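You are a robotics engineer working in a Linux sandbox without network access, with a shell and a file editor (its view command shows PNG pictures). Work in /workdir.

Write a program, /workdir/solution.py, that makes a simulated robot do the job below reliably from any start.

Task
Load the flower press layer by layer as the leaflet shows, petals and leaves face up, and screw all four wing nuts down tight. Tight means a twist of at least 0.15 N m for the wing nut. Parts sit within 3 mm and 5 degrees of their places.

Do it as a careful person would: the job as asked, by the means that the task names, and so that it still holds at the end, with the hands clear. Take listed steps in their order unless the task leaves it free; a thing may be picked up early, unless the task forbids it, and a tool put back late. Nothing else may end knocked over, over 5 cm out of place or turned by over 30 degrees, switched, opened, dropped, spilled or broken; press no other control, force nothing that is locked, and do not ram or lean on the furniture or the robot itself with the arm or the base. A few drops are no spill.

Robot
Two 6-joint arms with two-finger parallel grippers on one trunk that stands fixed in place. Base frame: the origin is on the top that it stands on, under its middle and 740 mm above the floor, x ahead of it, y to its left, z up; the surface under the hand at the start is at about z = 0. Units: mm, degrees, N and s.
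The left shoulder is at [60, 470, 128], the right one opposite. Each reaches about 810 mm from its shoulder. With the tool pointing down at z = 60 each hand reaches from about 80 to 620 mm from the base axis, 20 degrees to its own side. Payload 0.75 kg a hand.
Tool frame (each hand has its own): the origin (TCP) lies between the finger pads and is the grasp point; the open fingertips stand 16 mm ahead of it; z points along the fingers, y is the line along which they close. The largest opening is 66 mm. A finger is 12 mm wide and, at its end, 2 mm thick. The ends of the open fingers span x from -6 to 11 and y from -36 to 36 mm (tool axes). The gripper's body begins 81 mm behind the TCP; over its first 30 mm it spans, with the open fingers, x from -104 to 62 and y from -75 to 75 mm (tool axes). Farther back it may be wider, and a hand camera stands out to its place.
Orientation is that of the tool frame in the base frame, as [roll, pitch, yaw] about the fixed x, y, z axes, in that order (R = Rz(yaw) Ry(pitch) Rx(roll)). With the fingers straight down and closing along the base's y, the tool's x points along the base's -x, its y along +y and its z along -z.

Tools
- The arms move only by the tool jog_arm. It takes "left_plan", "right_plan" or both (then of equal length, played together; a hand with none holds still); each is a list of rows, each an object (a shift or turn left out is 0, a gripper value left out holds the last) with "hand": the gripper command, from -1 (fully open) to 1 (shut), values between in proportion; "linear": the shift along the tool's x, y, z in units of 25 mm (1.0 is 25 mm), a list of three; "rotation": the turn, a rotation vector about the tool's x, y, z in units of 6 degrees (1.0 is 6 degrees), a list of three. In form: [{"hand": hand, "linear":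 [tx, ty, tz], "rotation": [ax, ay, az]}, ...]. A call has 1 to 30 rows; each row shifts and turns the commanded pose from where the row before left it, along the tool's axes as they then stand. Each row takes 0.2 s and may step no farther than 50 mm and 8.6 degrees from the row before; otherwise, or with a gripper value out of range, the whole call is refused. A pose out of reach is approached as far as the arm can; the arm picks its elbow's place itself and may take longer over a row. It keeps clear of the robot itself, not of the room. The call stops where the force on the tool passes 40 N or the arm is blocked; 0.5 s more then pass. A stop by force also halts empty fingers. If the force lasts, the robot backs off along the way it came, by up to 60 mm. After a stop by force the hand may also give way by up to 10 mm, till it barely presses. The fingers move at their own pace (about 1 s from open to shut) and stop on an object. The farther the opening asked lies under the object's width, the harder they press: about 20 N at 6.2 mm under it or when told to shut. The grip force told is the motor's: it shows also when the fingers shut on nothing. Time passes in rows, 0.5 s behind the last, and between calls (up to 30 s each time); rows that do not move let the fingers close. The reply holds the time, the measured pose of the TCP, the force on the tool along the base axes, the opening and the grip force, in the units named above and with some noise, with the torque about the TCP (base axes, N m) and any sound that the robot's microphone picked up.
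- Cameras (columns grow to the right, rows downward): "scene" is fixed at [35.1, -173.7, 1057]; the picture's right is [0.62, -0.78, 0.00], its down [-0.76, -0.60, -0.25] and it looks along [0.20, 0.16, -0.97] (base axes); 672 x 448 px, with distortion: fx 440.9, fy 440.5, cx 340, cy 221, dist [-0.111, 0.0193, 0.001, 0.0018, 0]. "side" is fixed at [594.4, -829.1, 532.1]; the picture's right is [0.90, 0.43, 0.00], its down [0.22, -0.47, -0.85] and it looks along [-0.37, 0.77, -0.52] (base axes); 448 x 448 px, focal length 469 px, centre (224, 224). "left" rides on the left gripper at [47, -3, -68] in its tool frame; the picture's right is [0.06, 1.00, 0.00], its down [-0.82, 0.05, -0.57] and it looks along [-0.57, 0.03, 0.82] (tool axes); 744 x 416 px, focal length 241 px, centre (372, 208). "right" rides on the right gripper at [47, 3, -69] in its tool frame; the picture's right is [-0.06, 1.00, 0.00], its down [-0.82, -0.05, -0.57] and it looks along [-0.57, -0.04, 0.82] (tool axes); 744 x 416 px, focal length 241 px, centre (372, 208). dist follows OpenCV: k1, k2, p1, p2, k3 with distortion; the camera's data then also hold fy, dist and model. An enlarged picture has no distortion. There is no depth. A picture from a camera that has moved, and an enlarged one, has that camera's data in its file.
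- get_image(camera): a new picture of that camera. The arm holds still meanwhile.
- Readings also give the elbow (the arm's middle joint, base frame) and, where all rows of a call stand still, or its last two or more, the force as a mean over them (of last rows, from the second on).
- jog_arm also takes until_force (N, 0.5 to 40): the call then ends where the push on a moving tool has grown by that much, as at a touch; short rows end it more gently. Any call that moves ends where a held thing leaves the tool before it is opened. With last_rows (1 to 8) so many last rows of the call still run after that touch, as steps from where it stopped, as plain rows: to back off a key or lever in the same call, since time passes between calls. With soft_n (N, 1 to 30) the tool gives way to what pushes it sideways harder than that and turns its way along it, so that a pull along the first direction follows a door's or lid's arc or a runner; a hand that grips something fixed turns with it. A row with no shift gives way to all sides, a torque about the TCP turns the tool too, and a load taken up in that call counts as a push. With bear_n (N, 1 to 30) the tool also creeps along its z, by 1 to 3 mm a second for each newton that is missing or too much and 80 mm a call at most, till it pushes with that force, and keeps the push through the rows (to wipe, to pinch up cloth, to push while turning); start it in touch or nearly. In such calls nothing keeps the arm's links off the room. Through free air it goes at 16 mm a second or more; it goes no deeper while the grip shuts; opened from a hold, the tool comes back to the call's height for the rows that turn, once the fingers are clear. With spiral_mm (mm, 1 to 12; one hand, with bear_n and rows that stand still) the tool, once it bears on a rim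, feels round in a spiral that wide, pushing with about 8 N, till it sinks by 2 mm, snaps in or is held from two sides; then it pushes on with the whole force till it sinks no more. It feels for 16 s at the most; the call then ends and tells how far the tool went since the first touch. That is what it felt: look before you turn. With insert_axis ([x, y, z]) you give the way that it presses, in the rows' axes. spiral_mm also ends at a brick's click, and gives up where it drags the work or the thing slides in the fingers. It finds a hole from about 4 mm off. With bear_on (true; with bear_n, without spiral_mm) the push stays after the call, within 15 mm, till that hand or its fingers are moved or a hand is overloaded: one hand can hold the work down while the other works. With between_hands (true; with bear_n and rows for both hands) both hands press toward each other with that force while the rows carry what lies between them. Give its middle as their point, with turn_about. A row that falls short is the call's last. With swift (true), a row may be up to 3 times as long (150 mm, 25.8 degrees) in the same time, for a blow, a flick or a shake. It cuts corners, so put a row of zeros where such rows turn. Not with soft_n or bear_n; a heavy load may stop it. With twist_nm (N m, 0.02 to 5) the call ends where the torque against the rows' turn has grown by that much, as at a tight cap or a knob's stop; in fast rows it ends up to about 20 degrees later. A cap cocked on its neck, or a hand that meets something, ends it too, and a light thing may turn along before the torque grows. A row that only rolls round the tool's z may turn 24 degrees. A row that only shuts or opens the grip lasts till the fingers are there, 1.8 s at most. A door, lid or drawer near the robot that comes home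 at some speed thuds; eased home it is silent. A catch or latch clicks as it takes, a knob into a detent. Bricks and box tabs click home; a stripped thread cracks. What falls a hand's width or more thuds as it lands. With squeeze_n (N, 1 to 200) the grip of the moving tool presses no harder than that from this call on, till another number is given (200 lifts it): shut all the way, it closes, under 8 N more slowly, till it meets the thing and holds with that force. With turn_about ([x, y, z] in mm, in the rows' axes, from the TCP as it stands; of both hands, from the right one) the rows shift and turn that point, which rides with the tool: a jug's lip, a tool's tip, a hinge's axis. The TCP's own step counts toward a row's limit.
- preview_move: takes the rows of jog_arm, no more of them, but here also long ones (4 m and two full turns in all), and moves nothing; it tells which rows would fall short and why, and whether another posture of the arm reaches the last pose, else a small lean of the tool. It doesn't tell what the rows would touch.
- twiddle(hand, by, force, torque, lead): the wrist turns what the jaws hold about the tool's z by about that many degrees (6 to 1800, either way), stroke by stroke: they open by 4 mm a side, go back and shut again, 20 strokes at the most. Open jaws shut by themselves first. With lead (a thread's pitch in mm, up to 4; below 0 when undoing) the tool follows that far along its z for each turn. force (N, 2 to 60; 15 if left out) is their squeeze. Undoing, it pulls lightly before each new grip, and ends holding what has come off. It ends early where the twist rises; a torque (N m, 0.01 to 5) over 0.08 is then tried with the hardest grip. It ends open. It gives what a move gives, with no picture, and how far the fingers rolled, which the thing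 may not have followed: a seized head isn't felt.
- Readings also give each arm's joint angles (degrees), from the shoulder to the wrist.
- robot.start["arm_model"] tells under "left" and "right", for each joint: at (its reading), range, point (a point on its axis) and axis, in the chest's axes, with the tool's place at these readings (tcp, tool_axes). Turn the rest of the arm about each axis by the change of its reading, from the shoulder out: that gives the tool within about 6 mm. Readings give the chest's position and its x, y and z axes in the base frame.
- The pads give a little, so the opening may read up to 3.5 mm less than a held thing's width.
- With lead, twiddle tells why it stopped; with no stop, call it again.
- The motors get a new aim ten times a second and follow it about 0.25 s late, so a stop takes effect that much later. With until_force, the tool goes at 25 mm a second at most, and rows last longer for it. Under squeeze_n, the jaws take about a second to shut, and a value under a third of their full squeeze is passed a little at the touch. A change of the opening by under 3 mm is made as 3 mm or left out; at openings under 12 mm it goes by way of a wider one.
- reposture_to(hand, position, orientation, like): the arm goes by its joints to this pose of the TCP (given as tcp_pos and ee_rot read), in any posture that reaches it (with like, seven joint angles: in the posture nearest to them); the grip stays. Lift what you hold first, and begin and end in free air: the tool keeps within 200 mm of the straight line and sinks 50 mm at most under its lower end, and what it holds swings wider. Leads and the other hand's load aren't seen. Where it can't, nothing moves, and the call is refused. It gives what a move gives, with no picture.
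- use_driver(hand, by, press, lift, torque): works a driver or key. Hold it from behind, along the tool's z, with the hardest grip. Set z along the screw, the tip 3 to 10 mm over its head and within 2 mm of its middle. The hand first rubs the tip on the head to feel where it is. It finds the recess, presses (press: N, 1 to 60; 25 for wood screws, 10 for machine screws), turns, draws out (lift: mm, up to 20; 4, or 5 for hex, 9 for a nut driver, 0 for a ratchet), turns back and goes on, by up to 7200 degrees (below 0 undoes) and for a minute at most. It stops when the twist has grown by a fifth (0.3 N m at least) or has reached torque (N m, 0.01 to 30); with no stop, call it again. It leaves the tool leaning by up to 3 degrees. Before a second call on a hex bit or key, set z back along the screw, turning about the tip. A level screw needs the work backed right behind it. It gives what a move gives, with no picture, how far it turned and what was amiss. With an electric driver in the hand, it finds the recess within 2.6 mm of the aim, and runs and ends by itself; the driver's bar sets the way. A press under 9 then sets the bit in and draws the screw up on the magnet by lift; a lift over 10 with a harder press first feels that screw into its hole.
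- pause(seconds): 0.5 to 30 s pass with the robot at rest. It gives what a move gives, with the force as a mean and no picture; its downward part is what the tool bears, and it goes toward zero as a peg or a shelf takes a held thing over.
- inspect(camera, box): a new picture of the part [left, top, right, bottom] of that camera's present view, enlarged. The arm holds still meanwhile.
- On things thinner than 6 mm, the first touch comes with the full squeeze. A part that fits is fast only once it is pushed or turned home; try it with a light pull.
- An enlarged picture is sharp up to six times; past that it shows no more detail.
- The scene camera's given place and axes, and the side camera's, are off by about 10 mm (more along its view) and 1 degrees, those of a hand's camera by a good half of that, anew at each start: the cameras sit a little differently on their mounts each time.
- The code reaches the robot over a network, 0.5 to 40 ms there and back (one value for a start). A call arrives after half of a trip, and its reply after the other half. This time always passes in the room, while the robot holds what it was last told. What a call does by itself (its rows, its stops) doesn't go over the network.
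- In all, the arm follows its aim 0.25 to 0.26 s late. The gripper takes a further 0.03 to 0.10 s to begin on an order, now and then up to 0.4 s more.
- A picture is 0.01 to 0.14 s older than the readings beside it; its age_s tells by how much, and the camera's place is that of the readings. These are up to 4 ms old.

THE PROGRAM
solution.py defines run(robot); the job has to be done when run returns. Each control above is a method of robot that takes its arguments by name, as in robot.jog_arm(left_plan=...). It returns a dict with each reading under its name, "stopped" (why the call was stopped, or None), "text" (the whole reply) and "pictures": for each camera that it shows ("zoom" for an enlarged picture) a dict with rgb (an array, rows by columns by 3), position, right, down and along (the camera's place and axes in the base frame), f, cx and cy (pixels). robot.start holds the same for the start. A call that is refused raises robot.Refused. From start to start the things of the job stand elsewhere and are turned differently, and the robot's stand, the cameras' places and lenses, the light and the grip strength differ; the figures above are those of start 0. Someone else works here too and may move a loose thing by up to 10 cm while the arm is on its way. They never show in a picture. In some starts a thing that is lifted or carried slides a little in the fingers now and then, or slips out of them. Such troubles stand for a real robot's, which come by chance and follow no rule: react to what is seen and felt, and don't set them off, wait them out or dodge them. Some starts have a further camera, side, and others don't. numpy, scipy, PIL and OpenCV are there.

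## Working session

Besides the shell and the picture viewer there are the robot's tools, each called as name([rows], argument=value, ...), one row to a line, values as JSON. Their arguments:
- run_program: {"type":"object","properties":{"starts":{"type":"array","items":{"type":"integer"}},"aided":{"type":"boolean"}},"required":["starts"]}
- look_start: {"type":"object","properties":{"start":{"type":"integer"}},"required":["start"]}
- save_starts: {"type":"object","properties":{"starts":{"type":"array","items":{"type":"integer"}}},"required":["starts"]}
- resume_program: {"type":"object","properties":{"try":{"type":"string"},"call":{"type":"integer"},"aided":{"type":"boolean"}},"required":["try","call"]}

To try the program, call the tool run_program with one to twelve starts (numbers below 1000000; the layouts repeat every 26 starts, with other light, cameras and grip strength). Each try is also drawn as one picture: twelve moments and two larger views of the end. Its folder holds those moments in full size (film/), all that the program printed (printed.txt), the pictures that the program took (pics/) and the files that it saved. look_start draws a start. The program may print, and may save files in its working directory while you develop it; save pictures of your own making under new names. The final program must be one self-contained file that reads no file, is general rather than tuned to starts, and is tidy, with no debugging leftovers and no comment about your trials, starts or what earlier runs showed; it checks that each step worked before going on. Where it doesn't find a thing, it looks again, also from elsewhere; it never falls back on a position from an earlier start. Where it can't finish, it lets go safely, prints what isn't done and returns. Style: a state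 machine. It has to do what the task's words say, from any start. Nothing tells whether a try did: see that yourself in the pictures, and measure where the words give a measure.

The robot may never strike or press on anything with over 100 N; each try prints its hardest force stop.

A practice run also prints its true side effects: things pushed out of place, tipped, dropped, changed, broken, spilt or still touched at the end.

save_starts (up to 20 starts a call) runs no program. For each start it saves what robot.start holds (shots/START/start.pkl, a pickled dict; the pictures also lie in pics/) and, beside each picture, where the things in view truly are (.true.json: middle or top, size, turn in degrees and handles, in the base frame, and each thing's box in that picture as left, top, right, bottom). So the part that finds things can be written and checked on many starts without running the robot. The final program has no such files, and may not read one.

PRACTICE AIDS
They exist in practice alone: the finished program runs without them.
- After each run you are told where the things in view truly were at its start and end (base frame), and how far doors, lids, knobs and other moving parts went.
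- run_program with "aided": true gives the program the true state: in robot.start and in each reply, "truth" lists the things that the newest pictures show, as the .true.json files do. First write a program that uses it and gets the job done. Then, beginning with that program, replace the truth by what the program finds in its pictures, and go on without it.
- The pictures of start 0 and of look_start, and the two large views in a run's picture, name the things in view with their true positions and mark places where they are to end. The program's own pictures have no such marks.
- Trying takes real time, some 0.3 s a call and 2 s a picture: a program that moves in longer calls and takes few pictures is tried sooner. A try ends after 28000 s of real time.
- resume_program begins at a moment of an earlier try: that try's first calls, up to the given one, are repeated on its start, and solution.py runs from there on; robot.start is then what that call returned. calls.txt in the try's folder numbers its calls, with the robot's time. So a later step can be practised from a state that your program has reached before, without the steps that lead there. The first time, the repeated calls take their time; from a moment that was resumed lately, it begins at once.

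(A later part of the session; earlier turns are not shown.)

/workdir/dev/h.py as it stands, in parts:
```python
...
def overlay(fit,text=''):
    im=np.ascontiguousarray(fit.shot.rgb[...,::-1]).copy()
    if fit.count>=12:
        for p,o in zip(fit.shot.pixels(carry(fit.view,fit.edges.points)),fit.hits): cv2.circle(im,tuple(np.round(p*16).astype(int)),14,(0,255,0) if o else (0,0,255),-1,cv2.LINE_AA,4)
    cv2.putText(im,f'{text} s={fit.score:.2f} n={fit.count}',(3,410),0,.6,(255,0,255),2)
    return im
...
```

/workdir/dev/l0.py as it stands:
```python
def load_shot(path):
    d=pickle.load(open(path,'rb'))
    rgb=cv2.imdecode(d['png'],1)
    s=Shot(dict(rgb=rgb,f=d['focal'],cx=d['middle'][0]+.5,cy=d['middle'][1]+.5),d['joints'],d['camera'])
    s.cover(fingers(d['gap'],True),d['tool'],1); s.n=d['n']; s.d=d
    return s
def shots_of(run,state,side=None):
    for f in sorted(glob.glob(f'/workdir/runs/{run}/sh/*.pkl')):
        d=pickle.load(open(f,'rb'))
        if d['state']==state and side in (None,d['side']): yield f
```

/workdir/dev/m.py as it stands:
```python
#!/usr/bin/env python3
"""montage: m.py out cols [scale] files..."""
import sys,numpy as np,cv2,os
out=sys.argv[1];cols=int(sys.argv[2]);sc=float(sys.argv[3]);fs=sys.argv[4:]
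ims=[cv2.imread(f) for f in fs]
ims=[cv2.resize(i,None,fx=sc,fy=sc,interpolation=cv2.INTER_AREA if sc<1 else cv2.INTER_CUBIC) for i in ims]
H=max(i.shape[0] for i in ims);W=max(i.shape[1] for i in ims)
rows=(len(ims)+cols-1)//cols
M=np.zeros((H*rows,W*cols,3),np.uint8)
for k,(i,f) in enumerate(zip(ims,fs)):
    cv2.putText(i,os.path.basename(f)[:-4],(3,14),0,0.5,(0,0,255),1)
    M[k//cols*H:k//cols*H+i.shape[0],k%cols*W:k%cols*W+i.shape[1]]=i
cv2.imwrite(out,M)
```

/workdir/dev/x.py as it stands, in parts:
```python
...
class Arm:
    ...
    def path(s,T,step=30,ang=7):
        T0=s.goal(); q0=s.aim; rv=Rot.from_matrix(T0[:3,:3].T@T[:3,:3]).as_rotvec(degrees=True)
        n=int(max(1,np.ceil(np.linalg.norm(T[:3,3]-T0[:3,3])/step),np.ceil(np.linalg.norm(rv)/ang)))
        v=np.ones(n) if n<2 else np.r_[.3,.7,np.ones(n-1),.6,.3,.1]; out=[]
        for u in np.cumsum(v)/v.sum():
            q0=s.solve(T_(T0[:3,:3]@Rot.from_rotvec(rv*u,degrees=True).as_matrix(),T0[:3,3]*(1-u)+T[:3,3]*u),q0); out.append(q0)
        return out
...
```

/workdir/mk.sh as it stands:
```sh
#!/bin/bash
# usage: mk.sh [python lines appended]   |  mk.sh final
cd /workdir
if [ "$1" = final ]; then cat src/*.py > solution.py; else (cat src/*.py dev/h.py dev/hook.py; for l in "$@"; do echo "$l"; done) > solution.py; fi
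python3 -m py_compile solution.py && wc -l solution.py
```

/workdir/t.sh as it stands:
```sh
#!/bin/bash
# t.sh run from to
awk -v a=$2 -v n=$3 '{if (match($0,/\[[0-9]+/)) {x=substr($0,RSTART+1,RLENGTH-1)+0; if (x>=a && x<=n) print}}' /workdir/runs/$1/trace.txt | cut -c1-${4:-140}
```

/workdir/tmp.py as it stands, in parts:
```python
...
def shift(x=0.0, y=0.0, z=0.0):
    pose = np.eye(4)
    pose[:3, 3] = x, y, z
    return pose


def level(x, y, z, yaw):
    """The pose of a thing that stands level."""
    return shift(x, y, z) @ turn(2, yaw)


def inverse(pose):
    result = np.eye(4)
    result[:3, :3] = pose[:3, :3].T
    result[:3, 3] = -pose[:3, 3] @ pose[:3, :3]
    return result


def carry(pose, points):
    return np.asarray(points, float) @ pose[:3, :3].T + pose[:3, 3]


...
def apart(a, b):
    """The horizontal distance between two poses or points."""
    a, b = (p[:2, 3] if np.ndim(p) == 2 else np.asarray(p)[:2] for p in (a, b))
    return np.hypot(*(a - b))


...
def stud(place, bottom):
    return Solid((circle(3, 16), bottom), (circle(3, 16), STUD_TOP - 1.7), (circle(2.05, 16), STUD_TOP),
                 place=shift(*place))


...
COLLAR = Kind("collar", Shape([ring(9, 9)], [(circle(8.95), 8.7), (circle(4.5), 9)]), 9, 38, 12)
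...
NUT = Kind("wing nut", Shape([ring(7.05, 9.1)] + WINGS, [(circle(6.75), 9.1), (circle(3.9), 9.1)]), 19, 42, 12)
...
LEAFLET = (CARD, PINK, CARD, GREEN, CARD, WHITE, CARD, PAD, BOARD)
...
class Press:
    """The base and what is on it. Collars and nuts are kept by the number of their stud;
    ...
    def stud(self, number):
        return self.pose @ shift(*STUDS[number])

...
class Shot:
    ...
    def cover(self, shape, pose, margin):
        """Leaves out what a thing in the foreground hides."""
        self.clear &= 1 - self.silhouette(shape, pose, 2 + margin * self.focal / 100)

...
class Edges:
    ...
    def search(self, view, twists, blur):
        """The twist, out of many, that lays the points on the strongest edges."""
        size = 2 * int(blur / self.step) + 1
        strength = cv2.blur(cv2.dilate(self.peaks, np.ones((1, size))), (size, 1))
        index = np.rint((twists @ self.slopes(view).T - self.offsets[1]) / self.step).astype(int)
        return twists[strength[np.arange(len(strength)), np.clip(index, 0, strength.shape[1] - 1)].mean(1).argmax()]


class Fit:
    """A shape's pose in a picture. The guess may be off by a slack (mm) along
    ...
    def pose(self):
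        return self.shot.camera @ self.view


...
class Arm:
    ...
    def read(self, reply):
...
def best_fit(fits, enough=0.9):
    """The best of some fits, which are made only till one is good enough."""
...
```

```bash
cd /workdir; sed -n 280,304p runs/059_start224/trace.txt; cat > dev/q1.py <<'EOF'
import re,glob,numpy as np
rows=[]
for f in sorted(glob.glob('runs/0[45]*/trace.txt')):
    L=open(f).read().split('\n'); stud=None
    for i,l in enumerate(L):
        m=re.search(r'\[(\d+)\] (\w+) (\w+) s=([\d.]+) n=\d+ \(([-\d.]+) ([-\d.]+) ([-\d.]+) y([-\d.]+) t([-\d.]+)\)',l)
        if not m: continue
        v=list(map(float,m.groups()[3:]))
        if m[2]=='spot_stud': stud=v
        if m[2]=='start_nut' and m[3]=='wing_nut' and stud:
            nxt=next((x for x in L[i+1:] if '==' in x or 'TROUBLE' in x or 'check_load' in x),'')
            rows.append((f.split('/')[1],int(m[1]),v[0],np.hypot(v[1]-stud[1],v[2]-stud[2]),v[3]-stud[3],v[5],nxt.strip()[:50]))
a=np.array([r[2:6] for r in rows]); print(len(a)); np.set_printoptions(precision=2,suppress=True)
print(np.percentile(a,[0,1,5,25,50,75,95,99,100],axis=0))
for r in rows:
    if r[2]<0.68 or r[3]>1.4 or r[4]>72.8 or 'RUN_DOWN' not in r[6]: print(r[0],r[1],np.array(r[2:6]),r[6])
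EOF
python3 dev/q1.py
```

```text
[733 1087s] == START_NUT right L9 C4 N0 (208.4 -64.7 1.6 y52.8 t0.0)
    [735] pick wing_nut s=0.87 n=207 (106.0 -216.0 1.2 y103.9 t0.8) 
    [740] pick wing_nut s=0.86 n=275 (105.8 -216.1 1.1 y104.1 t0.7) 
[743 1105s]    creep 3 calls, miss [ 0.37  0.6  -0.34]
    [747] check_load wing_nut s=0.93 n=186 (104.9 -221.0 14.2 y104.2 t1.9) 
    [750] check_load wing_nut s=0.92 n=193 (265.3 -34.2 122.7 y-166.9 t1.0) 
    [751] sight press s=0.92 n=287 (208.5 -64.5 1.2 y52.5 t0.3) 
    [754] sight press s=0.94 n=253 (208.4 -64.5 1.2 y52.6 t0.1) 
    [755] spot_stud stud s=0.00 n=2 (268.2 -32.5 1.2 y52.6 t0.0) 
    [756] check_load wing_nut s=0.93 n=189 (267.2 -32.1 106.4 y-167.4 t0.4) 
    [761] start_nut wing_nut s=0.92 n=214 (268.4 -32.6 71.6 y102.3 t1.5) 
[762 1133s] == RUN_DOWN right L9 C4 N1 (208.2 -64.7 1.2 y52.6 t0.0)
    [766] sight press s=0.90 n=110 (208.2 -64.6 0.5 y52.4 t0.0) 
    [767] reach_nut wing_nut s=0.94 n=263 (268.6 -33.1 71.7 y102.2 t0.3) 
    [774] reach_nut wing_nut s=0.90 n=347 (268.6 -33.2 71.2 y102.3 t1.0) 
[777 1159s]    creep 3 calls, miss [0.25 0.4  0.52]
[813 1236s] == FETCH_PART right L9 C4 N1 (208.2 -64.7 0.5 y52.4 t0.0)
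    [818] pick wing_nut s=0.87 n=233 (375.2 -200.4 7.0 y164.8 t92.2) 
    [821] pick wing_nut s=0.95 n=304 (375.1 -200.9 6.2 y165.3 t91.1) 
[824 1256s]    creep 3 calls, miss [-0.68 -0.66  0.1 ]
    [828] check_load wing_nut s=0.95 n=234 (370.9 -204.4 10.9 y164.2 t91.4) 
    [832] check_load wing_nut s=0.95 n=348 (366.7 -199.6 36.4 y-171.8 t23.6) 
[838 1276s]    creep 4 calls, miss [-0.49 -0.21 -0.65]
    [842] fit_small_part wing_nut s=0.95 n=227 (368.5 -205.7 -1.6 y4.7 t0.2) 
[842 1280s] == START_NUT right L9 C4 N1 (208.2 -64.7 0.5 y52.4 t0.0)
163
[[ 0.61  0.1  65.5   0.  ]
 [ 0.74  0.1  66.15  0.1 ]
 [ 0.84  0.2  69.11  0.2 ]
 [ 0.87  0.4  69.8   1.  ]
 [ 0.91  0.72 70.1   1.3 ]
 [ 0.94  1.32 70.6   1.6 ]
 [ 0.97  3.35 71.3   2.69]
 [ 0.98  4.22 71.74  4.33]
 [ 0.98  4.89 72.    5.4 ]]
044_start8 893 [ 0.93  1.53 70.    0.4 ] [894 1576s] == RUN_DOWN right L9 C4 N3 (269.0 -59.
044_start8 1024 [ 0.91  1.41 69.6   0.4 ] [1025 1832s] == RUN_DOWN right L9 C4 N4 (267.9 -59
045_start3 812 [ 0.84  2.16 69.4   0.6 ] [813 1337s] == RUN_DOWN right L9 C4 N2 (255.5 -60.
046_start5 844 [ 0.83  4.31 71.4   0.2 ] [846 1391s] == RUN_DOWN right L9 C4 N1 (266.7 -54.
046_start7 659 [ 0.87  1.41 69.7   0.4 ] [660 1006s] == RUN_DOWN right L9 C4 N1 (192.9 -60.
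046_start7 771 [ 0.86  2.1  70.    0.2 ] [772 1211s] == RUN_DOWN right L9 C4 N2 (194.4 -62.
046_start7 890 [ 0.73  4.16 70.6   0.3 ] [895] check_load wing_nut s=0.51 n=124 (209.2 0.8 
048_start2 1416 [ 0.9  1.5 69.4  2.3] [1417 2328s] == RUN_DOWN right L9 C4 N4 (213.6 -69
048_start23 950 [ 0.89  1.53 70.6   1.3 ] [951 1535s] == RUN_DOWN right L9 C4 N2 (237.2 -45.
048_start23 1264 [ 0.94  1.42 69.4   1.4 ] [1265 2104s] == RUN_DOWN right L9 C4 N4 (236.4 -43
048_start5 759 [ 0.89  2.06 70.9   2.7 ] [760 1235s] == RUN_DOWN right L9 C4 N1 (265.2 -54.
048_start7 1113 [ 0.9   1.52 69.    1.  ] [1114 1807s] == RUN_DOWN right L9 C4 N4 (215.1 -59
051_start0 988 [ 0.95  1.5  70.5   0.8 ] [989 1666s] == RUN_DOWN right L9 C4 N3 (260.1 -62.
051_start11 1314 [ 0.88  3.97 70.2   1.6 ] [1316 2263s] !! TROUBLE stopped in row 3 (right ha
051_start12 879 [ 0.93  1.77 71.1   1.3 ] [880 1364s] == RUN_DOWN right L9 C4 N1 (237.0 -34.
051_start12 1087 [ 0.95  2.11 69.9   1.  ] [1088 1711s] == RUN_DOWN right L9 C4 N2 (235.0 -36
051_start15 1156 [ 0.87  1.6  70.2   2.  ] [1157 1855s] == RUN_DOWN right L9 C4 N4 (226.4 -79
051_start22 1367 [ 0.89  1.65 70.    3.2 ] [1368 2241s] == RUN_DOWN right L9 C4 N4 (217.5 -11
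051_start9 751 [ 0.61  2.46 68.4   0.4 ] [752 1139s] == RUN_DOWN right L9 C4 N1 (212.7 -69.
051_start9 885 [ 0.94  1.61 70.1   1.2 ] [886 1369s] == RUN_DOWN right L9 C4 N2 (218.8 -75.
055_start12 873 [ 0.75  2.28 68.6   2.6 ] [874 1331s] == RUN_DOWN right L9 C4 N1 (238.3 -44.
055_start16 959 [ 0.92  1.79 70.    1.2 ] [960 1518s] == RUN_DOWN right L9 C4 N2 (215.0 -67.
055_start17 1250 [ 0.91  2.1  70.2   1.1 ] [1251 1977s] == RUN_DOWN right L9 C4 N3 (252.6 -62
055_start19 808 [ 0.8   3.13 65.5   1.3 ] [810 1333s] == RUN_DOWN right L9 C4 N1 (261.1 -46.
055_start20 1029 [ 0.91  4.89 69.5   1.4 ] [1032 1544s] !! TROUBLE stopped in row 11 (right h
055_start21 850 [ 0.88  3.37 69.9   1.  ] [853 1349s] !! TROUBLE stopped in row 6 (right han
055_start24 828 [ 0.89  1.56 70.8   1.2 ] [829 1274s] == RUN_DOWN right L9 C4 N1 (233.6 -67.
057_start4 1139 [ 0.92  3.83 70.    1.5 ] [1141 1846s] == RUN_DOWN right L9 C4 N4 (237.5 -42
059_start209 1071 [ 0.79  4.05 71.1   3.  ] [1077] check_load wing_nut s=0.71 n=202 (305.5 -62
059_start209 1092 [ 0.85  3.68 65.9   0.9 ] [1098] check_load wing_nut s=0.66 n=200 (304.5 -62
059_start209 1109 [ 0.86  2.55 69.    2.  ] [1111 1838s] == RUN_DOWN right L9 C4 N3 (239.4 -55
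059_start214 1060 [ 0.9   1.66 70.9   1.  ] [1061 1660s] == RUN_DOWN right L9 C4 N2 (240.4 -55
059_start214 1367 [ 0.87  2.65 70.    1.1 ] [1369 2166s] !! TROUBLE stopped in row 2 (right ha
059_start214 1524 [ 0.86  3.91 72.    0.2 ] [1526 2448s] !! TROUBLE stopped in row 3 (right ha
059_start215 948 [ 0.94  1.58 69.8   1.2 ] [949 1468s] == RUN_DOWN right L9 C4 N3 (192.1 -60.
059_start227 1241 [ 0.95  1.66 69.9   1.2 ] [1242 2048s] == RUN_DOWN right L9 C4 N4 (268.0 -41
```

```bash
cd /workdir; cat > dev/q2.py <<'EOF'
import re
TOP=Press(LEAFLET).top
def samples():
  for f in sorted(glob.glob('runs/0[45]*/trace.txt')):
    L=open(f).read().split('\n'); stud=None
    for i,l in enumerate(L):
        m=re.search(r'\[(\d+)\] (\w+) (\w+) s=([\d.]+) n=\d+ \(([-\d.]+) ([-\d.]+) ([-\d.]+) y([-\d.]+) t([-\d.]+)\)',l)
        if not m: continue
        v=list(map(float,m.groups()[3:]))
        if m[2]=='spot_stud': stud=v
        if m[2]=='start_nut' and m[3]=='wing_nut' and stud:
            nxt=next((x for x in L[i+1:] if '==' in x or 'TROUBLE' in x or 'check_load' in x),'')
            p=os.path.dirname(f)+'/sh/%04d.pkl'%int(m[1])
            if os.path.exists(p): yield f.split('/')[1],int(m[1]),p,level(*stud[1:5]),level(*v[1:5]),nxt.strip()[:40]
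if __name__=='__main__':
  out=[]
  os.makedirs('v/q',exist_ok=True)
  for run_,n,p,foot,nut,nxt in samples():
    s=load_shot(p)
    g=Fit(s,NUT.shape,nut,1,3,(2,1,5,10))
    g0=g; s.cover(NUT.shape,g.pose,0.3)
    place=foot@shift(z=TOP)
    c=best_fit((Fit(s,COLLAR.shape,place,sl,0,(3,.3,.1,.1)) for sl in (0,2,5)),0.9)
    o=carry(inverse(s.d['tool']),g.pose[:3,3])-carry(inverse(s.d['tool']),c.pose[:3,3])
    w=g.pose[:3,3]-c.pose[:3,3]
    out.append([g.score,c.score,c.count,o[0],o[1],w[2],apart(g.pose,foot),apart(c.pose,foot)])
    im=overlay(c,f'{run_} {n}'); cv2.imwrite(f'v/q/{run_}_{n}.jpg',im)
    if np.hypot(*w[:2])>1.3 or c.score<0.6 or out[-1][6]>2: print(run_,n,np.array(out[-1]),nxt)
  print(len(out)); print(np.percentile(out,[0,1,5,25,50,75,95,99,100],axis=0))
EOF
./mk.sh; cat solution.py dev/l0.py dev/q2.py > tmp.py; cp /tmp/final_081.py solution.py; time python3 tmp.py
```

```text
2444 solution.py
045_start3 812 [ 0.88  0.9  54.   -0.29  0.05 12.23  2.48  2.36] [813 1337s] == RUN_DOWN right L9 C4 N2 (
046_start5 844 [ 0.9   0.8  50.   -2.92  2.06 15.33  3.72  0.26] [846 1391s] == RUN_DOWN right L9 C4 N1 (
046_start7 771 [ 0.94  0.84 43.    0.25 -0.31 13.74  2.08  2.32] [772 1211s] == RUN_DOWN right L9 C4 N2 (
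046_start7 890 [ 0.95  0.94 50.    0.97  3.95 14.71  3.82  0.94] [895] check_load wing_nut s=0.51 n=124 (
046_start7 907 [ 0.94  0.95 61.    0.21  2.81 15.36  1.05  2.05] [908 1484s] == RUN_DOWN right L9 C4 N3 (
051_start0 1101 [ 0.66  0.39 20.    2.38  1.51 15.18  0.33  2.25] [1102 1876s] == RUN_DOWN right L9 C4 N4 
051_start11 1314 [ 0.87  0.76 81.   -2.62 -2.14 13.62  4.07  1.05] [1316 2263s] !! TROUBLE stopped in row 3
051_start12 1087 [ 0.94  0.91 55.   -0.49 -0.   13.51  2.17  1.92] [1088 1711s] == RUN_DOWN right L9 C4 N2 
051_start15 1043 [ 0.87  0.76 29.    4.07  0.71 13.16  0.71  4.53] [1044 1650s] == RUN_DOWN right L9 C4 N3 
051_start9 751 [ 0.61  0.43 42.    3.99 -3.1  11.8   2.29  4.86] [752 1139s] == RUN_DOWN right L9 C4 N1 (
055_start12 873 [ 0.71  0.65 46.    7.45  0.06 12.42  2.45  5.17] [874 1331s] == RUN_DOWN right L9 C4 N1 (
055_start17 1250 [ 0.96  0.91 60.   -0.65 -0.44 13.18  2.56  2.08] [1251 1977s] == RUN_DOWN right L9 C4 N3 
055_start19 808 [ 0.84  0.64 62.    6.46  3.14  9.    3.17  5.21] [810 1333s] == RUN_DOWN right L9 C4 N1 (
055_start20 1029 [ 0.91  0.66 33.    1.14  1.12 13.39  4.84  4.99] [1032 1544s] !! TROUBLE stopped in row 1
055_start21 850 [ 0.9   0.6  41.    0.75 -0.68 13.46  3.47  4.23] [853 1349s] !! TROUBLE stopped in row 6 
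055_start24 1280 [ 0.9   0.89 53.   -1.2  -0.03 12.68  0.3   1.57] [1281 2053s] == RUN_DOWN right L9 C4 N4 
057_start4 1021 [ 0.74  0.5  45.    0.    0.02 10.42  0.1   0.06] [1022 1624s] == RUN_DOWN right L9 C4 N3 
057_start4 1139 [ 0.91  0.86 50.   -0.51 -0.45 13.35  3.87  3.38] [1141 1846s] == RUN_DOWN right L9 C4 N4 
058_start12 1169 [ 0.87  0.6  69.    0.13 -0.07 12.32  0.41  0.47] [1170 1861s] == RUN_DOWN right L9 C4 N3 
059_start209 820 [ 0.92  0.76 25.    5.29  0.44 14.54  1.76  3.83] [821 1285s] == RUN_DOWN right L9 C4 N1 (
059_start209 1071 [ 0.81  0.92 81.    2.68  2.71 14.68  3.27  1.11] [1077] check_load wing_nut s=0.71 n=202 
059_start209 1092 [ 0.84  0.89 46.    3.28  3.28  9.62  4.54  1.14] [1098] check_load wing_nut s=0.66 n=200 
059_start209 1109 [ 0.79  0.68 21.    6.31 -1.41 12.61  2.07  4.08] [1111 1838s] == RUN_DOWN right L9 C4 N3 
059_start212 978 [ 0.87  0.71 61.    3.01  0.2  13.99  0.26  2.65] [979 1494s] == RUN_DOWN right L9 C4 N1 (
059_start214 1367 [  0.89   0.67 119.    -3.85  -0.9   13.53   2.69   2.34] [1369 2166s] !! TROUBLE stopped in row 2
059_start214 1524 [ 0.82  0.9  39.    5.92  1.23 15.86  4.07  2.02] [1526 2448s] !! TROUBLE stopped in row 3
163
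[[  0.56   0.39  20.    -3.85  -3.1    9.     0.02   0.04]
 [  0.64   0.47  23.48  -2.73  -1.69  10.12   0.08   0.07]
 [  0.84   0.66  39.2   -1.15  -0.76  12.43   0.17   0.29]
 [  0.89   0.87  50.5   -0.5   -0.44  13.26   0.33   0.54]
 [  0.92   0.91  61.    -0.08  -0.09  13.6    0.67   0.83]
 [  0.95   0.93  73.     0.33   0.19  14.03   1.21   1.24]
 [  0.97   0.95  87.9    2.97   1.17  15.11   3.26   3.31]
 [  0.98   0.96  99.9    6.36   3.19  15.49   4.25   5.06]
 [  0.99   0.96 119.     7.45   3.95  15.86   4.84   5.21]]
real	0m8.024s
user	0m14.792s
sys	0m0.483s
```

```bash
cd /workdir/v/q; python3 ../../dev/m.py ../a.jpg 4 0.62 046_start5_844.jpg 046_start7_890.jpg 046_start7_907.jpg 051_start11_1314.jpg 051_start15_1043.jpg 051_start9_751.jpg 055_start12_873.jpg 055_start19_808.jpg 055_start20_1029.jpg 059_start209_820.jpg 059_start209_1071.jpg 059_start209_1092.jpg 059_start209_1109.jpg 059_start212_978.jpg 059_start214_1367.jpg 059_start214_1524.jpg
```

```text
(no output)
```

View /workdir/v/a.jpg

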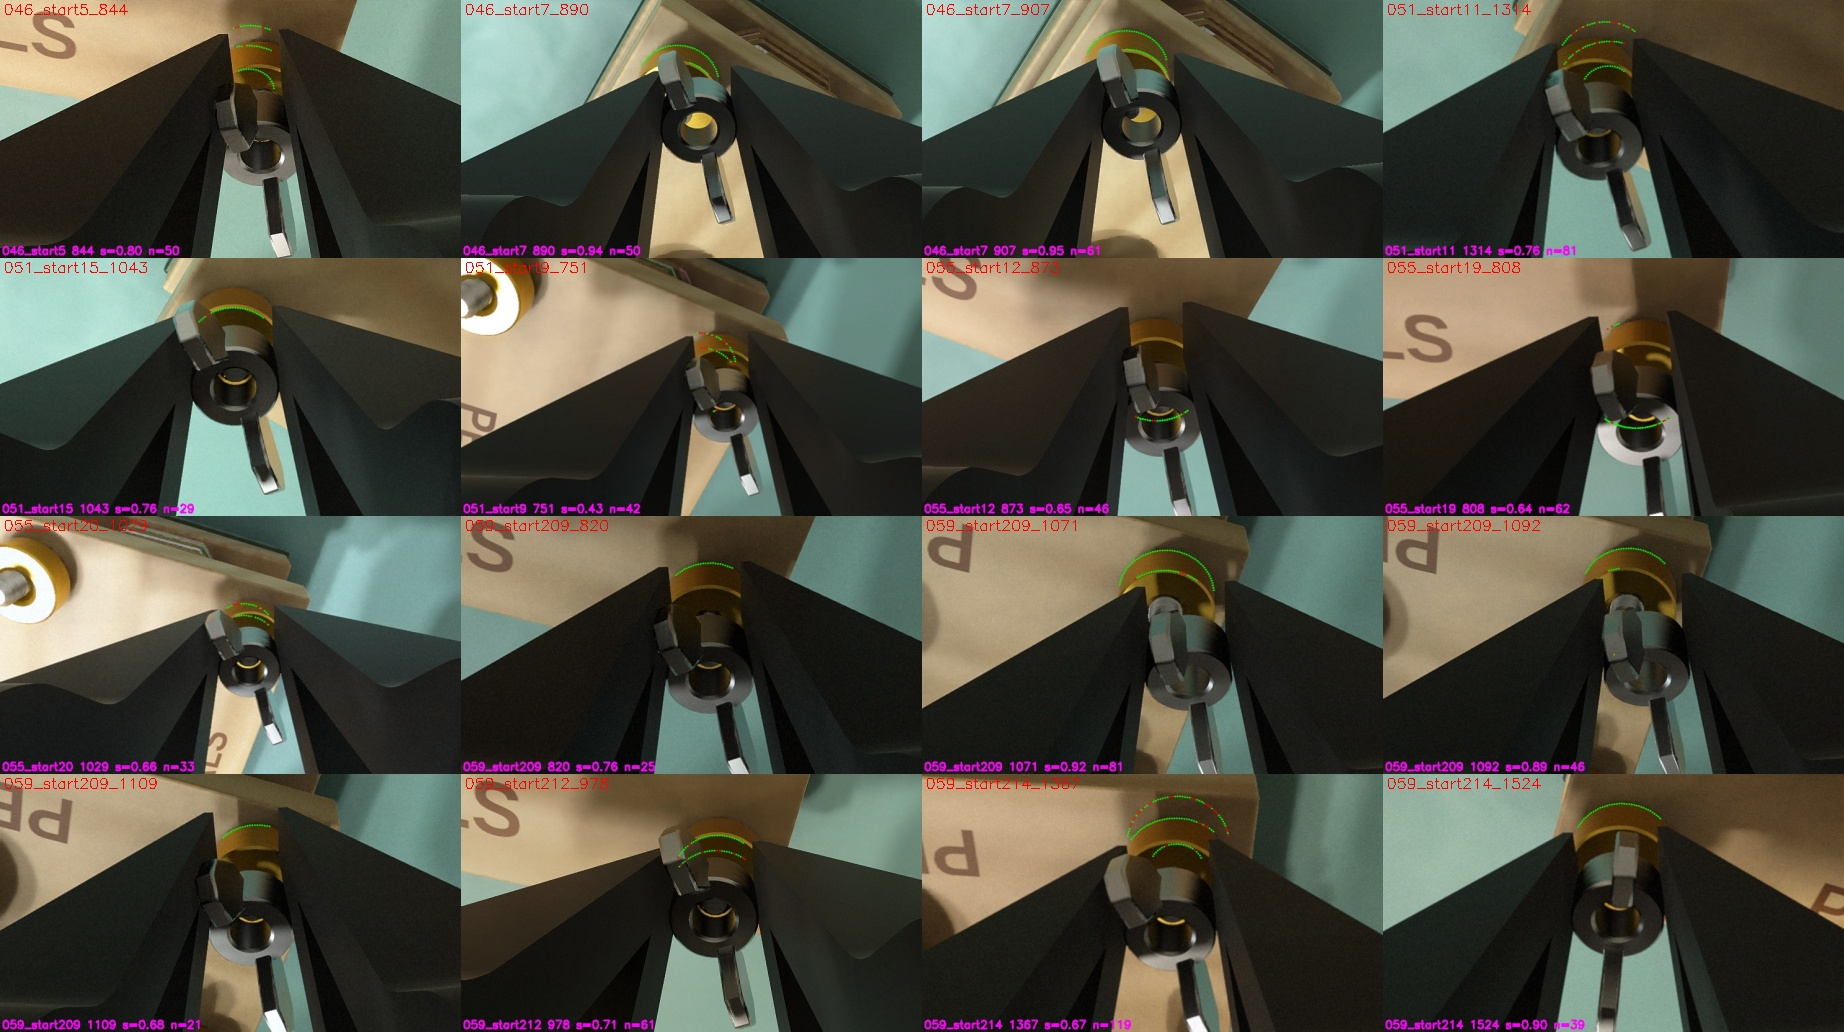

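```bash
cd /workdir; ./t.sh 046_start7 885 1000 | cut -c1-150; for a in "059_start209 1068 1078" "051_start11 1312 1319" "055_start20 1027 1034" "055_start21 848 855" "059_start214 1365 1371" "059_start214 1522 1528" "057_start4 1137 1142" "055_start19 806 811"; do set -- $a; echo $1; awk -v a=$2 -v b=$3 '$1>=a && $1<=b' runs/$1/log.txt | cut -c1-260; done
```

```text
    [890] start_nut wing_nut s=0.73 n=131 (208.3 4.0 71.6 y109.6 t0.3) 
    [895] check_load wing_nut s=0.51 n=124 (209.2 0.8 107.7 y-160.0 t2.3) 
    [896] sight press s=0.82 n=220 (193.8 -63.5 1.1 y56.4 t0.8) 
    [900] sight press s=0.85 n=215 (193.9 -63.2 0.9 y56.3 t0.3) 
    [901] spot_stud stud s=0.17 n=12 (205.1 4.1 0.9 y56.3 t0.0) 
    [902] check_load wing_nut s=0.79 n=116 (203.3 5.1 108.8 y-158.6 t4.4) 
    [907] start_nut wing_nut s=0.87 n=136 (206.1 4.5 72.2 y110.6 t0.1) 
[908 1484s] == RUN_DOWN right L9 C4 N3 (194.1 -62.9 0.9 y56.3 t0.0)
    [912] sight press s=0.94 n=99 (193.1 -64.6 0.4 y56.5 t0.1) 
    [913] reach_nut wing_nut s=0.60 n=159 (205.7 5.1 73.6 y109.3 t0.1) 
[913 1493s] !! TROUBLE the nut is not to be seen on its stud
[913 1493s] == RECOVER right L9 C4 N3 (193.0 -64.7 0.4 y56.5 t0.0)
[915 1495s] == FIND_PRESS right L9 C4 N3 (193.0 -64.7 0.4 y56.5 t0.0)
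    [918] find_press press s=0.86 n=413 (194.0 -64.7 -0.0 y56.4 t0.4) 
[918 1498s] == SURVEY right L9 C4 N3 (194.0 -64.7 0.0 y56.4 t0.0)
    [921] fit_small_part collar s=0.40 n=70 (252.1 15.4 8.9 y93.3 t87.0) 
    [921] fit_small_part wing_nut s=0.33 n=144 (265.1 19.9 7.1 y-62.2 t90.1) 
    [924] fit_small_part collar s=0.44 n=129 (223.8 41.2 9.0 y-72.4 t89.0) 
    [924] fit_small_part wing_nut s=0.33 n=129 (218.7 43.4 10.6 y14.6 t118.1) 
    [935] fit_small_part collar s=0.30 n=115 (207.3 -416.9 0.2 y0.0 t0.0) 
    [935] fit_small_part wing_nut s=0.96 n=92 (215.2 -424.6 7.1 y-122.4 t90.3) 
[937 1526s] parts wing nut(215.2 -424.6 7.1 y-122.4 t90.3)
[937 1526s] == RUN_DOWN right L9 C4 N3 (194.0 -64.7 0.0 y56.4 t0.0)
    [939] sight press s=0.94 n=112 (193.1 -64.4 0.4 y56.5 t0.1) 
    [940] reach_nut wing_nut s=0.64 n=161 (205.9 5.2 73.0 y109.1 t0.1) 
    [947] reach_nut wing_nut s=0.61 n=167 (205.8 6.6 70.0 y105.1 t0.1) 
[947 1543s] !! TROUBLE the nut is not to be seen on its stud
[947 1543s] == RECOVER right L9 C4 N3 (193.1 -64.6 0.4 y56.5 t0.0)
[949 1546s] == FIND_PRESS right L9 C4 N3 (193.1 -64.6 0.4 y56.5 t0.0)
    [953] find_press press s=0.80 n=415 (193.9 -64.4 0.0 y56.5 t0.4) 
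[953 1552s] == SURVEY right L9 C4 N3 (193.9 -64.4 0.0 y56.5 t0.0)
    [956] fit_small_part collar s=0.50 n=77 (209.1 -413.2 9.0 y71.6 t87.4) 
    [956] fit_small_part wing_nut s=0.81 n=160 (215.0 -424.1 6.9 y-122.8 t90.0) 
    [959] fit_small_part collar s=0.56 n=59 (239.3 29.7 9.0 y-141.2 t88.2) 
    [959] fit_small_part wing_nut s=0.38 n=124 (234.2 27.4 7.1 y-141.5 t91.7) 
    [960] fit_small_part collar s=0.41 n=119 (288.5 -3.0 8.9 y-98.1 t90.5) 
    [960] fit_small_part wing_nut s=0.33 n=112 (272.6 0.4 7.1 y72.1 t90.5) 
[972 1578s] parts wing nut(215.0 -424.1 6.9 y-122.8 t90.0)
[972 1578s] == RUN_DOWN right L9 C4 N3 (193.9 -64.4 0.0 y56.5 t0.0)
    [974] sight press s=0.95 n=91 (193.8 -64.6 0.6 y56.5 t0.4) 
    [975] reach_nut wing_nut s=0.65 n=166 (206.1 6.4 70.3 y104.6 t0.1) 
[975 1584s] !! TROUBLE the nut is not to be seen on its stud
[975 1584s] == RECOVER right L9 C4 N3 (193.3 -64.5 0.6 y56.5 t0.0)
[976 1585s] == FIND_PRESS right L9 C4 N3 (193.3 -64.5 0.6 y56.5 t0.0)
    [979] find_press press s=0.83 n=414 (193.7 -64.0 0.0 y56.5 t0.4) 
[979 1590s] == SURVEY right L9 C4 N3 (193.7 -64.0 0.0 y56.5 t0.0)
    [982] fit_small_part collar s=0.47 n=149 (190.6 49.9 8.9 y101.5 t88.5) 
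    [982] fit_small_part wing_nut s=0.33 n=135 (199.1 52.4 0.0 y109.2 t0.1) 
    [985] fit_small_part collar s=0.37 n=159 (227.9 37.3 9.0 y-4.5 t89.9) 
    [985] fit_small_part wing_nut s=0.35 n=147 (228.8 26.6 10.7 y175.7 t117.8) 
    [996] fit_small_part collar s=0.00 n=73 (-40.7 -296.6 9.0 y45.0 t90.0) 
    [996] fit_small_part wing_nut s=0.00 n=151 (-40.6 -296.7 10.6 y45.0 t119.5) 
    [997] fit_small_part collar s=0.42 n=109 (211.9 -418.9 -0.1 y-0.0 t0.0) 
    [997] fit_small_part wing_nut s=0.88 n=87 (215.4 -424.5 7.1 y-122.8 t89.8) 
    [1000] fit_small_part collar s=0.38 n=102 (297.4 -3.1 9.0 y-103.5 t89.2) 
    [1000] fit_small_part wing_nut s=0.44 n=86 (287.8 2.8 10.5 y24.2 t120.3) 
[1000 1618s] parts wing nut(215.4 -424.5 7.1 y-122.8 t89.8)
[1000 1618s] == RUN_DOWN right L9 C4 N3 (193.7 -64.0 0.0 y56.5 t0.0)
059_start209
1068 jog_arm 1744.0 right 9 {} [304.3, -64.0, 97.8] [58.2, 26.0, 0.0, 78.3, 1.8, 76.3, -130.8] [1.2, 3.0, 3.3] [-0.13, 0.14, 0.0] 13.4 9.6
1069 jog_arm 1745.8 right 6 {} [303.8, -64.1, 89.7] [58.2, 26.8, 0.0, 78.5, 1.8, 75.8, -130.8] [0.1, -1.4, 2.2] [-0.18, 0.12, 0.03] 13.4 9.9
1070 jog_arm 1751.3 right 25 {} [303.5, -64.3, 88.1] [58.3, 26.8, 0.0, 78.9, 1.8, 75.5, 159.5] [-0.9, -3.7, 2.8] [0.13, -0.05, 0.0] 13.1 10.2
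1071 inspect 1751.3 right 0 {}      
1072 jog_arm 1754.1 right 8 {} [302.6, -65.5, 104.1] [58.3, 26.8, 0.0, 75.8, 1.8, 80.2, 159.9] [1.1, 0.2, -3.8] [0.22, -0.1, 0.01] 13.1 10.6
1073 jog_arm 1755.3 right 3 {} [302.4, -65.5, 110.8] [58.3, 26.7, 0.0, 74.8, 1.8, 81.5, 159.9] [2.5, 1.5, -6.0] [0.2, -0.08, -0.06] 13.1 9.9
1074 jog_arm 1759.9 right 20 {} [302.4, -64.3, 118.9] [58.3, 26.4, 0.0, 73.5, 1.9, 82.9, 62.9] [2.4, 3.7, -3.1] [-0.06, -0.06, -0.03] 13.1 10.1
1075 jog_arm 1764.5 right 20 {} [302.5, -63.4, 124.8] [58.4, 26.3, 0.0, 72.5, 1.8, 83.9, -33.8] [0.3, 2.4, -3.1] [-0.07, -0.11, -0.01] 13.1 10.0
1076 jog_arm 1769.4 right 22 {} [302.6, -62.0, 132.3] [58.5, 26.2, 0.0, 71.2, 1.7, 85.1, -130.7] [0.8, 0.2, -3.2] [0.14, -0.04, -0.01] 13.1 10.1
1077 inspect 1769.4 right 0 {}      
1078 inspect 1769.4 right 0 {}      
051_start11
1312 jog_arm 2252.6 right 7 {} [166.8, -46.4, 91.4] [74.6, 19.7, 0.0, 89.6, 2.7, 71.7, -127.6] [-0.4, -0.2, 6.5] [-0.2, 0.04, 0.02] 13.3 10.2
1313 jog_arm 2257.9 right 24 {} [161.8, -46.2, 86.5] [75.1, 20.0, 0.0, 90.2, 3.1, 71.1, 158.4] [-1.7, 0.2, 0.0] [-0.07, 0.15, 0.01] 12.6 9.9
1314 inspect 2257.9 right 0 {}      
1315 jog_arm 2260.3 right 8 {} [167.2, -52.6, 98.4] [74.4, 20.0, 0.0, 87.9, 2.7, 75.9, 158.5] [0.7, 0.5, -11.6] [0.17, 0.04, -0.01] 12.6 10.7
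1316 jog_arm 2262.6 right 3 {} [164.7, -49.1, 115.3] [74.7, 19.0, 0.0, 86.1, 3.1, 77.8, 158.5] [-0.2, -1.3, -0.9] [0.1, -0.12, 0.0] 0.0 17.8 stopped in row 3 (right hand): the held thing left the tool; the commanded pose is now the measured one
055_start20
1027 jog_arm 1531.4 right 7 {} [318.2, -42.9, 86.1] [61.0, 32.0, 0.0, 70.8, -5.5, 78.2, -132.0] [5.0, 7.7, 8.0] [-0.15, 0.24, -0.04] 13.0 10.9
1028 jog_arm 1536.9 right 25 {} [317.5, -43.2, 84.4] [61.0, 32.0, 0.0, 71.0, -5.4, 78.0, 159.1] [4.1, 5.7, 5.0] [-0.17, 0.22, -0.01] 13.0 10.9
1029 inspect 1536.9 right 0 {}      
1030 jog_arm 1539.2 right 8 {} [312.4, -46.9, 97.5] [61.3, 32.0, 0.0, 68.5, -5.3, 83.1, 159.7] [-3.4, -6.7, -9.9] [0.18, -0.16, 0.02] 13.2 11.3
1031 jog_arm 1540.3 right 3 {} [312.3, -46.9, 103.8] [61.3, 32.0, 0.0, 67.3, -5.3, 84.5, 159.7] [-3.6, -6.5, -12.1] [0.16, -0.18, 0.03] 13.2 11.4
1032 jog_arm 1543.6 right 21 {} [315.2, -44.0, 112.0] [61.2, 31.8, 0.0, 66.1, -5.2, 84.8, 108.6] [3.2, 5.0, 1.2] [-0.24, 0.07, -0.01] 0.0 21.4 stopped in row 11 (right hand): the held thing left the tool; the commanded pose is now the measured one
1033 jog_arm 1544.9 right 1 {} [315.1, -44.3, 112.1] [61.2, 31.8, 0.0, 66.1, -5.2, 85.0, 108.6] [-1.8, -5.4, -0.6] [0.15, -0.23, 0.03] 42.0 0.1
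1034 jog_arm 1546.4 right 4 {} [314.5, -45.9, 142.1] [61.2, 31.8, 0.0, 60.3, -5.3, 92.0, 108.7] [-0.8, -1.8, -4.1] [0.22, -0.03, 0.04] 42.0 0.1
055_start21
848 jog_arm 1337.8 right 7 {} [134.6, -102.3, 90.3] [75.7, 9.0, 0.0, 105.8, 5.8, 66.2, -125.4] [-0.7, -2.5, 7.9] [-0.27, 0.04, 0.05] 13.5 10.2
849 jog_arm 1343.1 right 24 {} [133.1, -102.0, 86.6] [75.9, 9.2, 0.0, 106.3, 6.0, 65.4, 159.2] [-0.1, 2.9, 1.8] [-0.2, -0.01, 0.07] 12.7 10.6
850 inspect 1343.1 right 0 {}      
851 jog_arm 1345.4 right 8 {} [134.7, -106.3, 100.2] [75.4, 9.0, 0.0, 103.8, 5.8, 70.7, 159.7] [2.0, 5.5, -14.1] [0.25, 0.07, -0.03] 12.7 10.5
852 jog_arm 1346.6 right 3 {} [134.8, -106.0, 107.4] [75.4, 8.6, 0.0, 102.9, 5.7, 72.0, 159.7] [2.4, 5.1, -14.1] [0.24, 0.07, -0.02] 12.7 11.8
853 jog_arm 1348.8 right 13 {} [219.3, -135.4, 149.8] [62.4, 5.2, 0.0, 98.7, 4.0, 78.1, 159.6] [-0.5, 0.3, 0.6] [-0.11, -0.01, 0.04] 0.0 20.0 stopped in row 6 (right hand): the held thing left the tool; the commanded pose is now the measured one
854 jog_arm 1350.1 right 1 {} [219.2, -135.4, 149.8] [62.4, 5.2, 0.0, 98.7, 4.0, 78.1, 159.5] [0.7, 1.8, 1.0] [-0.15, 0.0, 0.03] 42.1 0.1
855 reposture_to 1350.9 right 0 {'hand': 'right'} [219.1, -135.8, 148.3] [62.4, 5.4, 0.0, 98.8, 4.0, 78.1, 159.6] [0.4, -0.1, 3.9] [-0.01, -0.03, 0.03] 42.1 0.2
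059_start214
1365 jog_arm 2157.4 right 7 {} [312.1, -47.9, 87.0] [59.7, 30.0, 0.0, 73.8, -1.5, 76.6, -132.9] [0.1, -1.4, 7.1] [-0.25, 0.21, 0.0] 13.0 11.3
1366 jog_arm 2162.9 right 25 {} [311.0, -50.1, 81.4] [59.8, 29.9, 0.0, 74.9, -1.6, 75.7, 159.4] [-2.9, -4.5, -3.0] [0.07, -0.09, 0.02] 13.0 12.7
1367 inspect 2162.9 right 0 {}      
1368 jog_arm 2165.2 right 8 {} [307.8, -51.3, 97.3] [59.9, 30.0, 0.0, 71.8, -1.4, 80.6, 159.7] [-1.8, -3.7, -9.6] [0.18, -0.2, 0.02] 13.1 11.8
1369 jog_arm 2166.5 right 3 {} [309.0, -49.2, 104.0] [59.9, 30.0, 0.0, 70.6, -1.4, 81.6, 159.9] [-0.4, -0.8, -1.1] [0.05, -0.1, 0.02] 0.0 19.5 stopped in row 2 (right hand): the held thing left the tool; the commanded pose is now the measured one
1370 jog_arm 2167.9 right 1 {} [308.9, -49.1, 104.0] [59.9, 30.0, 0.0, 70.5, -1.3, 81.6, 159.9] [-0.8, -1.8, -1.0] [0.08, -0.13, -0.03] 42.3 0.0
1371 jog_arm 2169.2 right 4 {} [308.5, -48.4, 136.3] [60.0, 30.0, 0.0, 64.3, -1.3, 89.0, 159.7] [0.4, 0.9, -4.3] [0.17, -0.2, -0.01] 42.3 0.1
059_start214
1522 jog_arm 2438.2 right 7 {} [179.6, -66.3, 84.5] [74.3, 17.1, 0.0, 95.1, -1.7, 68.4, -135.0] [-0.3, 0.1, 7.9] [-0.33, 0.02, 0.01] 13.0 11.2
1523 jog_arm 2443.7 right 25 {} [177.9, -66.5, 81.6] [74.3, 17.2, 0.0, 95.4, -1.3, 68.0, 159.0] [1.8, 5.1, 4.1] [-0.23, 0.12, -0.04] 13.0 11.5
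1524 inspect 2443.7 right 0 {}      
1525 jog_arm 2445.8 right 8 {} [180.5, -72.0, 92.5] [73.9, 17.2, 0.0, 93.3, -1.6, 72.7, 159.3] [2.2, 2.5, -12.6] [0.26, 0.01, -0.03] 13.1 12.7
1526 jog_arm 2447.7 right 3 {} [179.8, -67.2, 107.6] [74.1, 16.3, 0.0, 91.5, -1.5, 74.2, 159.3] [0.5, 1.5, 0.5] [-0.06, 0.15, 0.0] 0.5 0.1 stopped in row 3 (right hand): the held thing left the tool; the commanded pose is now the measured one
1527 jog_arm 2449.1 right 1 {} [179.8, -67.2, 107.6] [74.1, 16.3, 0.0, 91.5, -1.5, 74.2, 159.3] [0.1, 1.3, 0.9] [-0.08, 0.1, 0.0] 41.9 0.0
1528 jog_arm 2450.4 right 4 {} [179.3, -67.7, 135.6] [74.2, 15.6, 0.0, 87.1, -1.5, 80.5, 159.3] [0.3, 2.3, -3.8] [0.26, 0.02, -0.01] 41.9 0.1
057_start4
1137 jog_arm 1836.2 right 7 {} [166.3, -28.1, 89.7] [76.6, 21.7, 0.0, 86.7, -0.4, 70.6, -132.6] [0.7, 3.5, 6.6] [-0.29, 0.06, 0.01] 13.3 10.4
1138 jog_arm 1841.8 right 25 {} [163.3, -27.4, 87.4] [76.9, 21.8, 0.0, 87.1, -0.1, 69.9, 158.0] [-0.9, 3.0, 0.8] [-0.07, 0.11, 0.03] 12.7 11.3
1139 inspect 1841.8 right 0 {}      
1140 jog_arm 1845.2 right 8 {} [163.0, -30.3, 105.5] [76.8, 21.5, 0.0, 83.9, -0.1, 75.3, 158.6] [-1.2, 0.2, -0.6] [-0.06, 0.06, -0.03] 2.2 12.3 stopped in row 8 (right hand): the held thing left the tool; the commanded pose is now the measured one
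1141 jog_arm 1846.2 right 1 {} [163.1, -30.4, 105.5] [76.8, 21.5, 0.0, 83.9, -0.1, 75.3, 158.6] [0.2, 0.8, 0.5] [0.0, 0.06, -0.04] 16.4 0.1
1142 jog_arm 1847.7 right 4 {} [163.1, -32.0, 121.6] [76.8, 21.4, 0.0, 81.0, -0.2, 79.8, 158.6] [-0.3, 0.4, -5.4] [0.26, -0.02, 0.01] 42.2 0.1
055_start19
806 jog_arm 1324.1 right 7 {} [309.7, -102.7, 87.9] [56.0, 20.8, 0.0, 88.6, -0.5, 70.9, -124.8] [0.7, 1.2, 6.6] [-0.26, 0.13, 0.0] 12.3 10.1
807 jog_arm 1329.4 right 24 {} [307.7, -100.3, 86.0] [56.4, 21.1, 0.0, 88.6, -0.5, 70.6, 159.2] [-0.1, -0.7, -0.3] [0.26, -0.21, 0.06] 10.9 10.5
808 inspect 1329.4 right 0 {}      
809 jog_arm 1332.0 right 8 {} [303.0, -103.5, 97.8] [56.6, 21.1, 0.0, 86.1, -0.4, 75.7, 159.9] [-0.3, 0.2, -11.0] [0.17, -0.19, -0.01] 9.5 15.0
810 jog_arm 1332.9 right 1 {} [307.2, -104.6, 101.8] [56.1, 20.8, 0.0, 85.9, -0.4, 75.7, 159.6] [1.3, 0.6, -4.4] [0.16, -0.09, 0.04] 23.5 0.0
811 jog_arm 1334.1 right 3 {} [307.2, -104.6, 108.7] [56.1, 20.6, 0.0, 84.7, -0.4, 77.3, 159.6] [1.5, 1.2, -4.6] [0.26, -0.08, -0.02] 42.3 0.1
```

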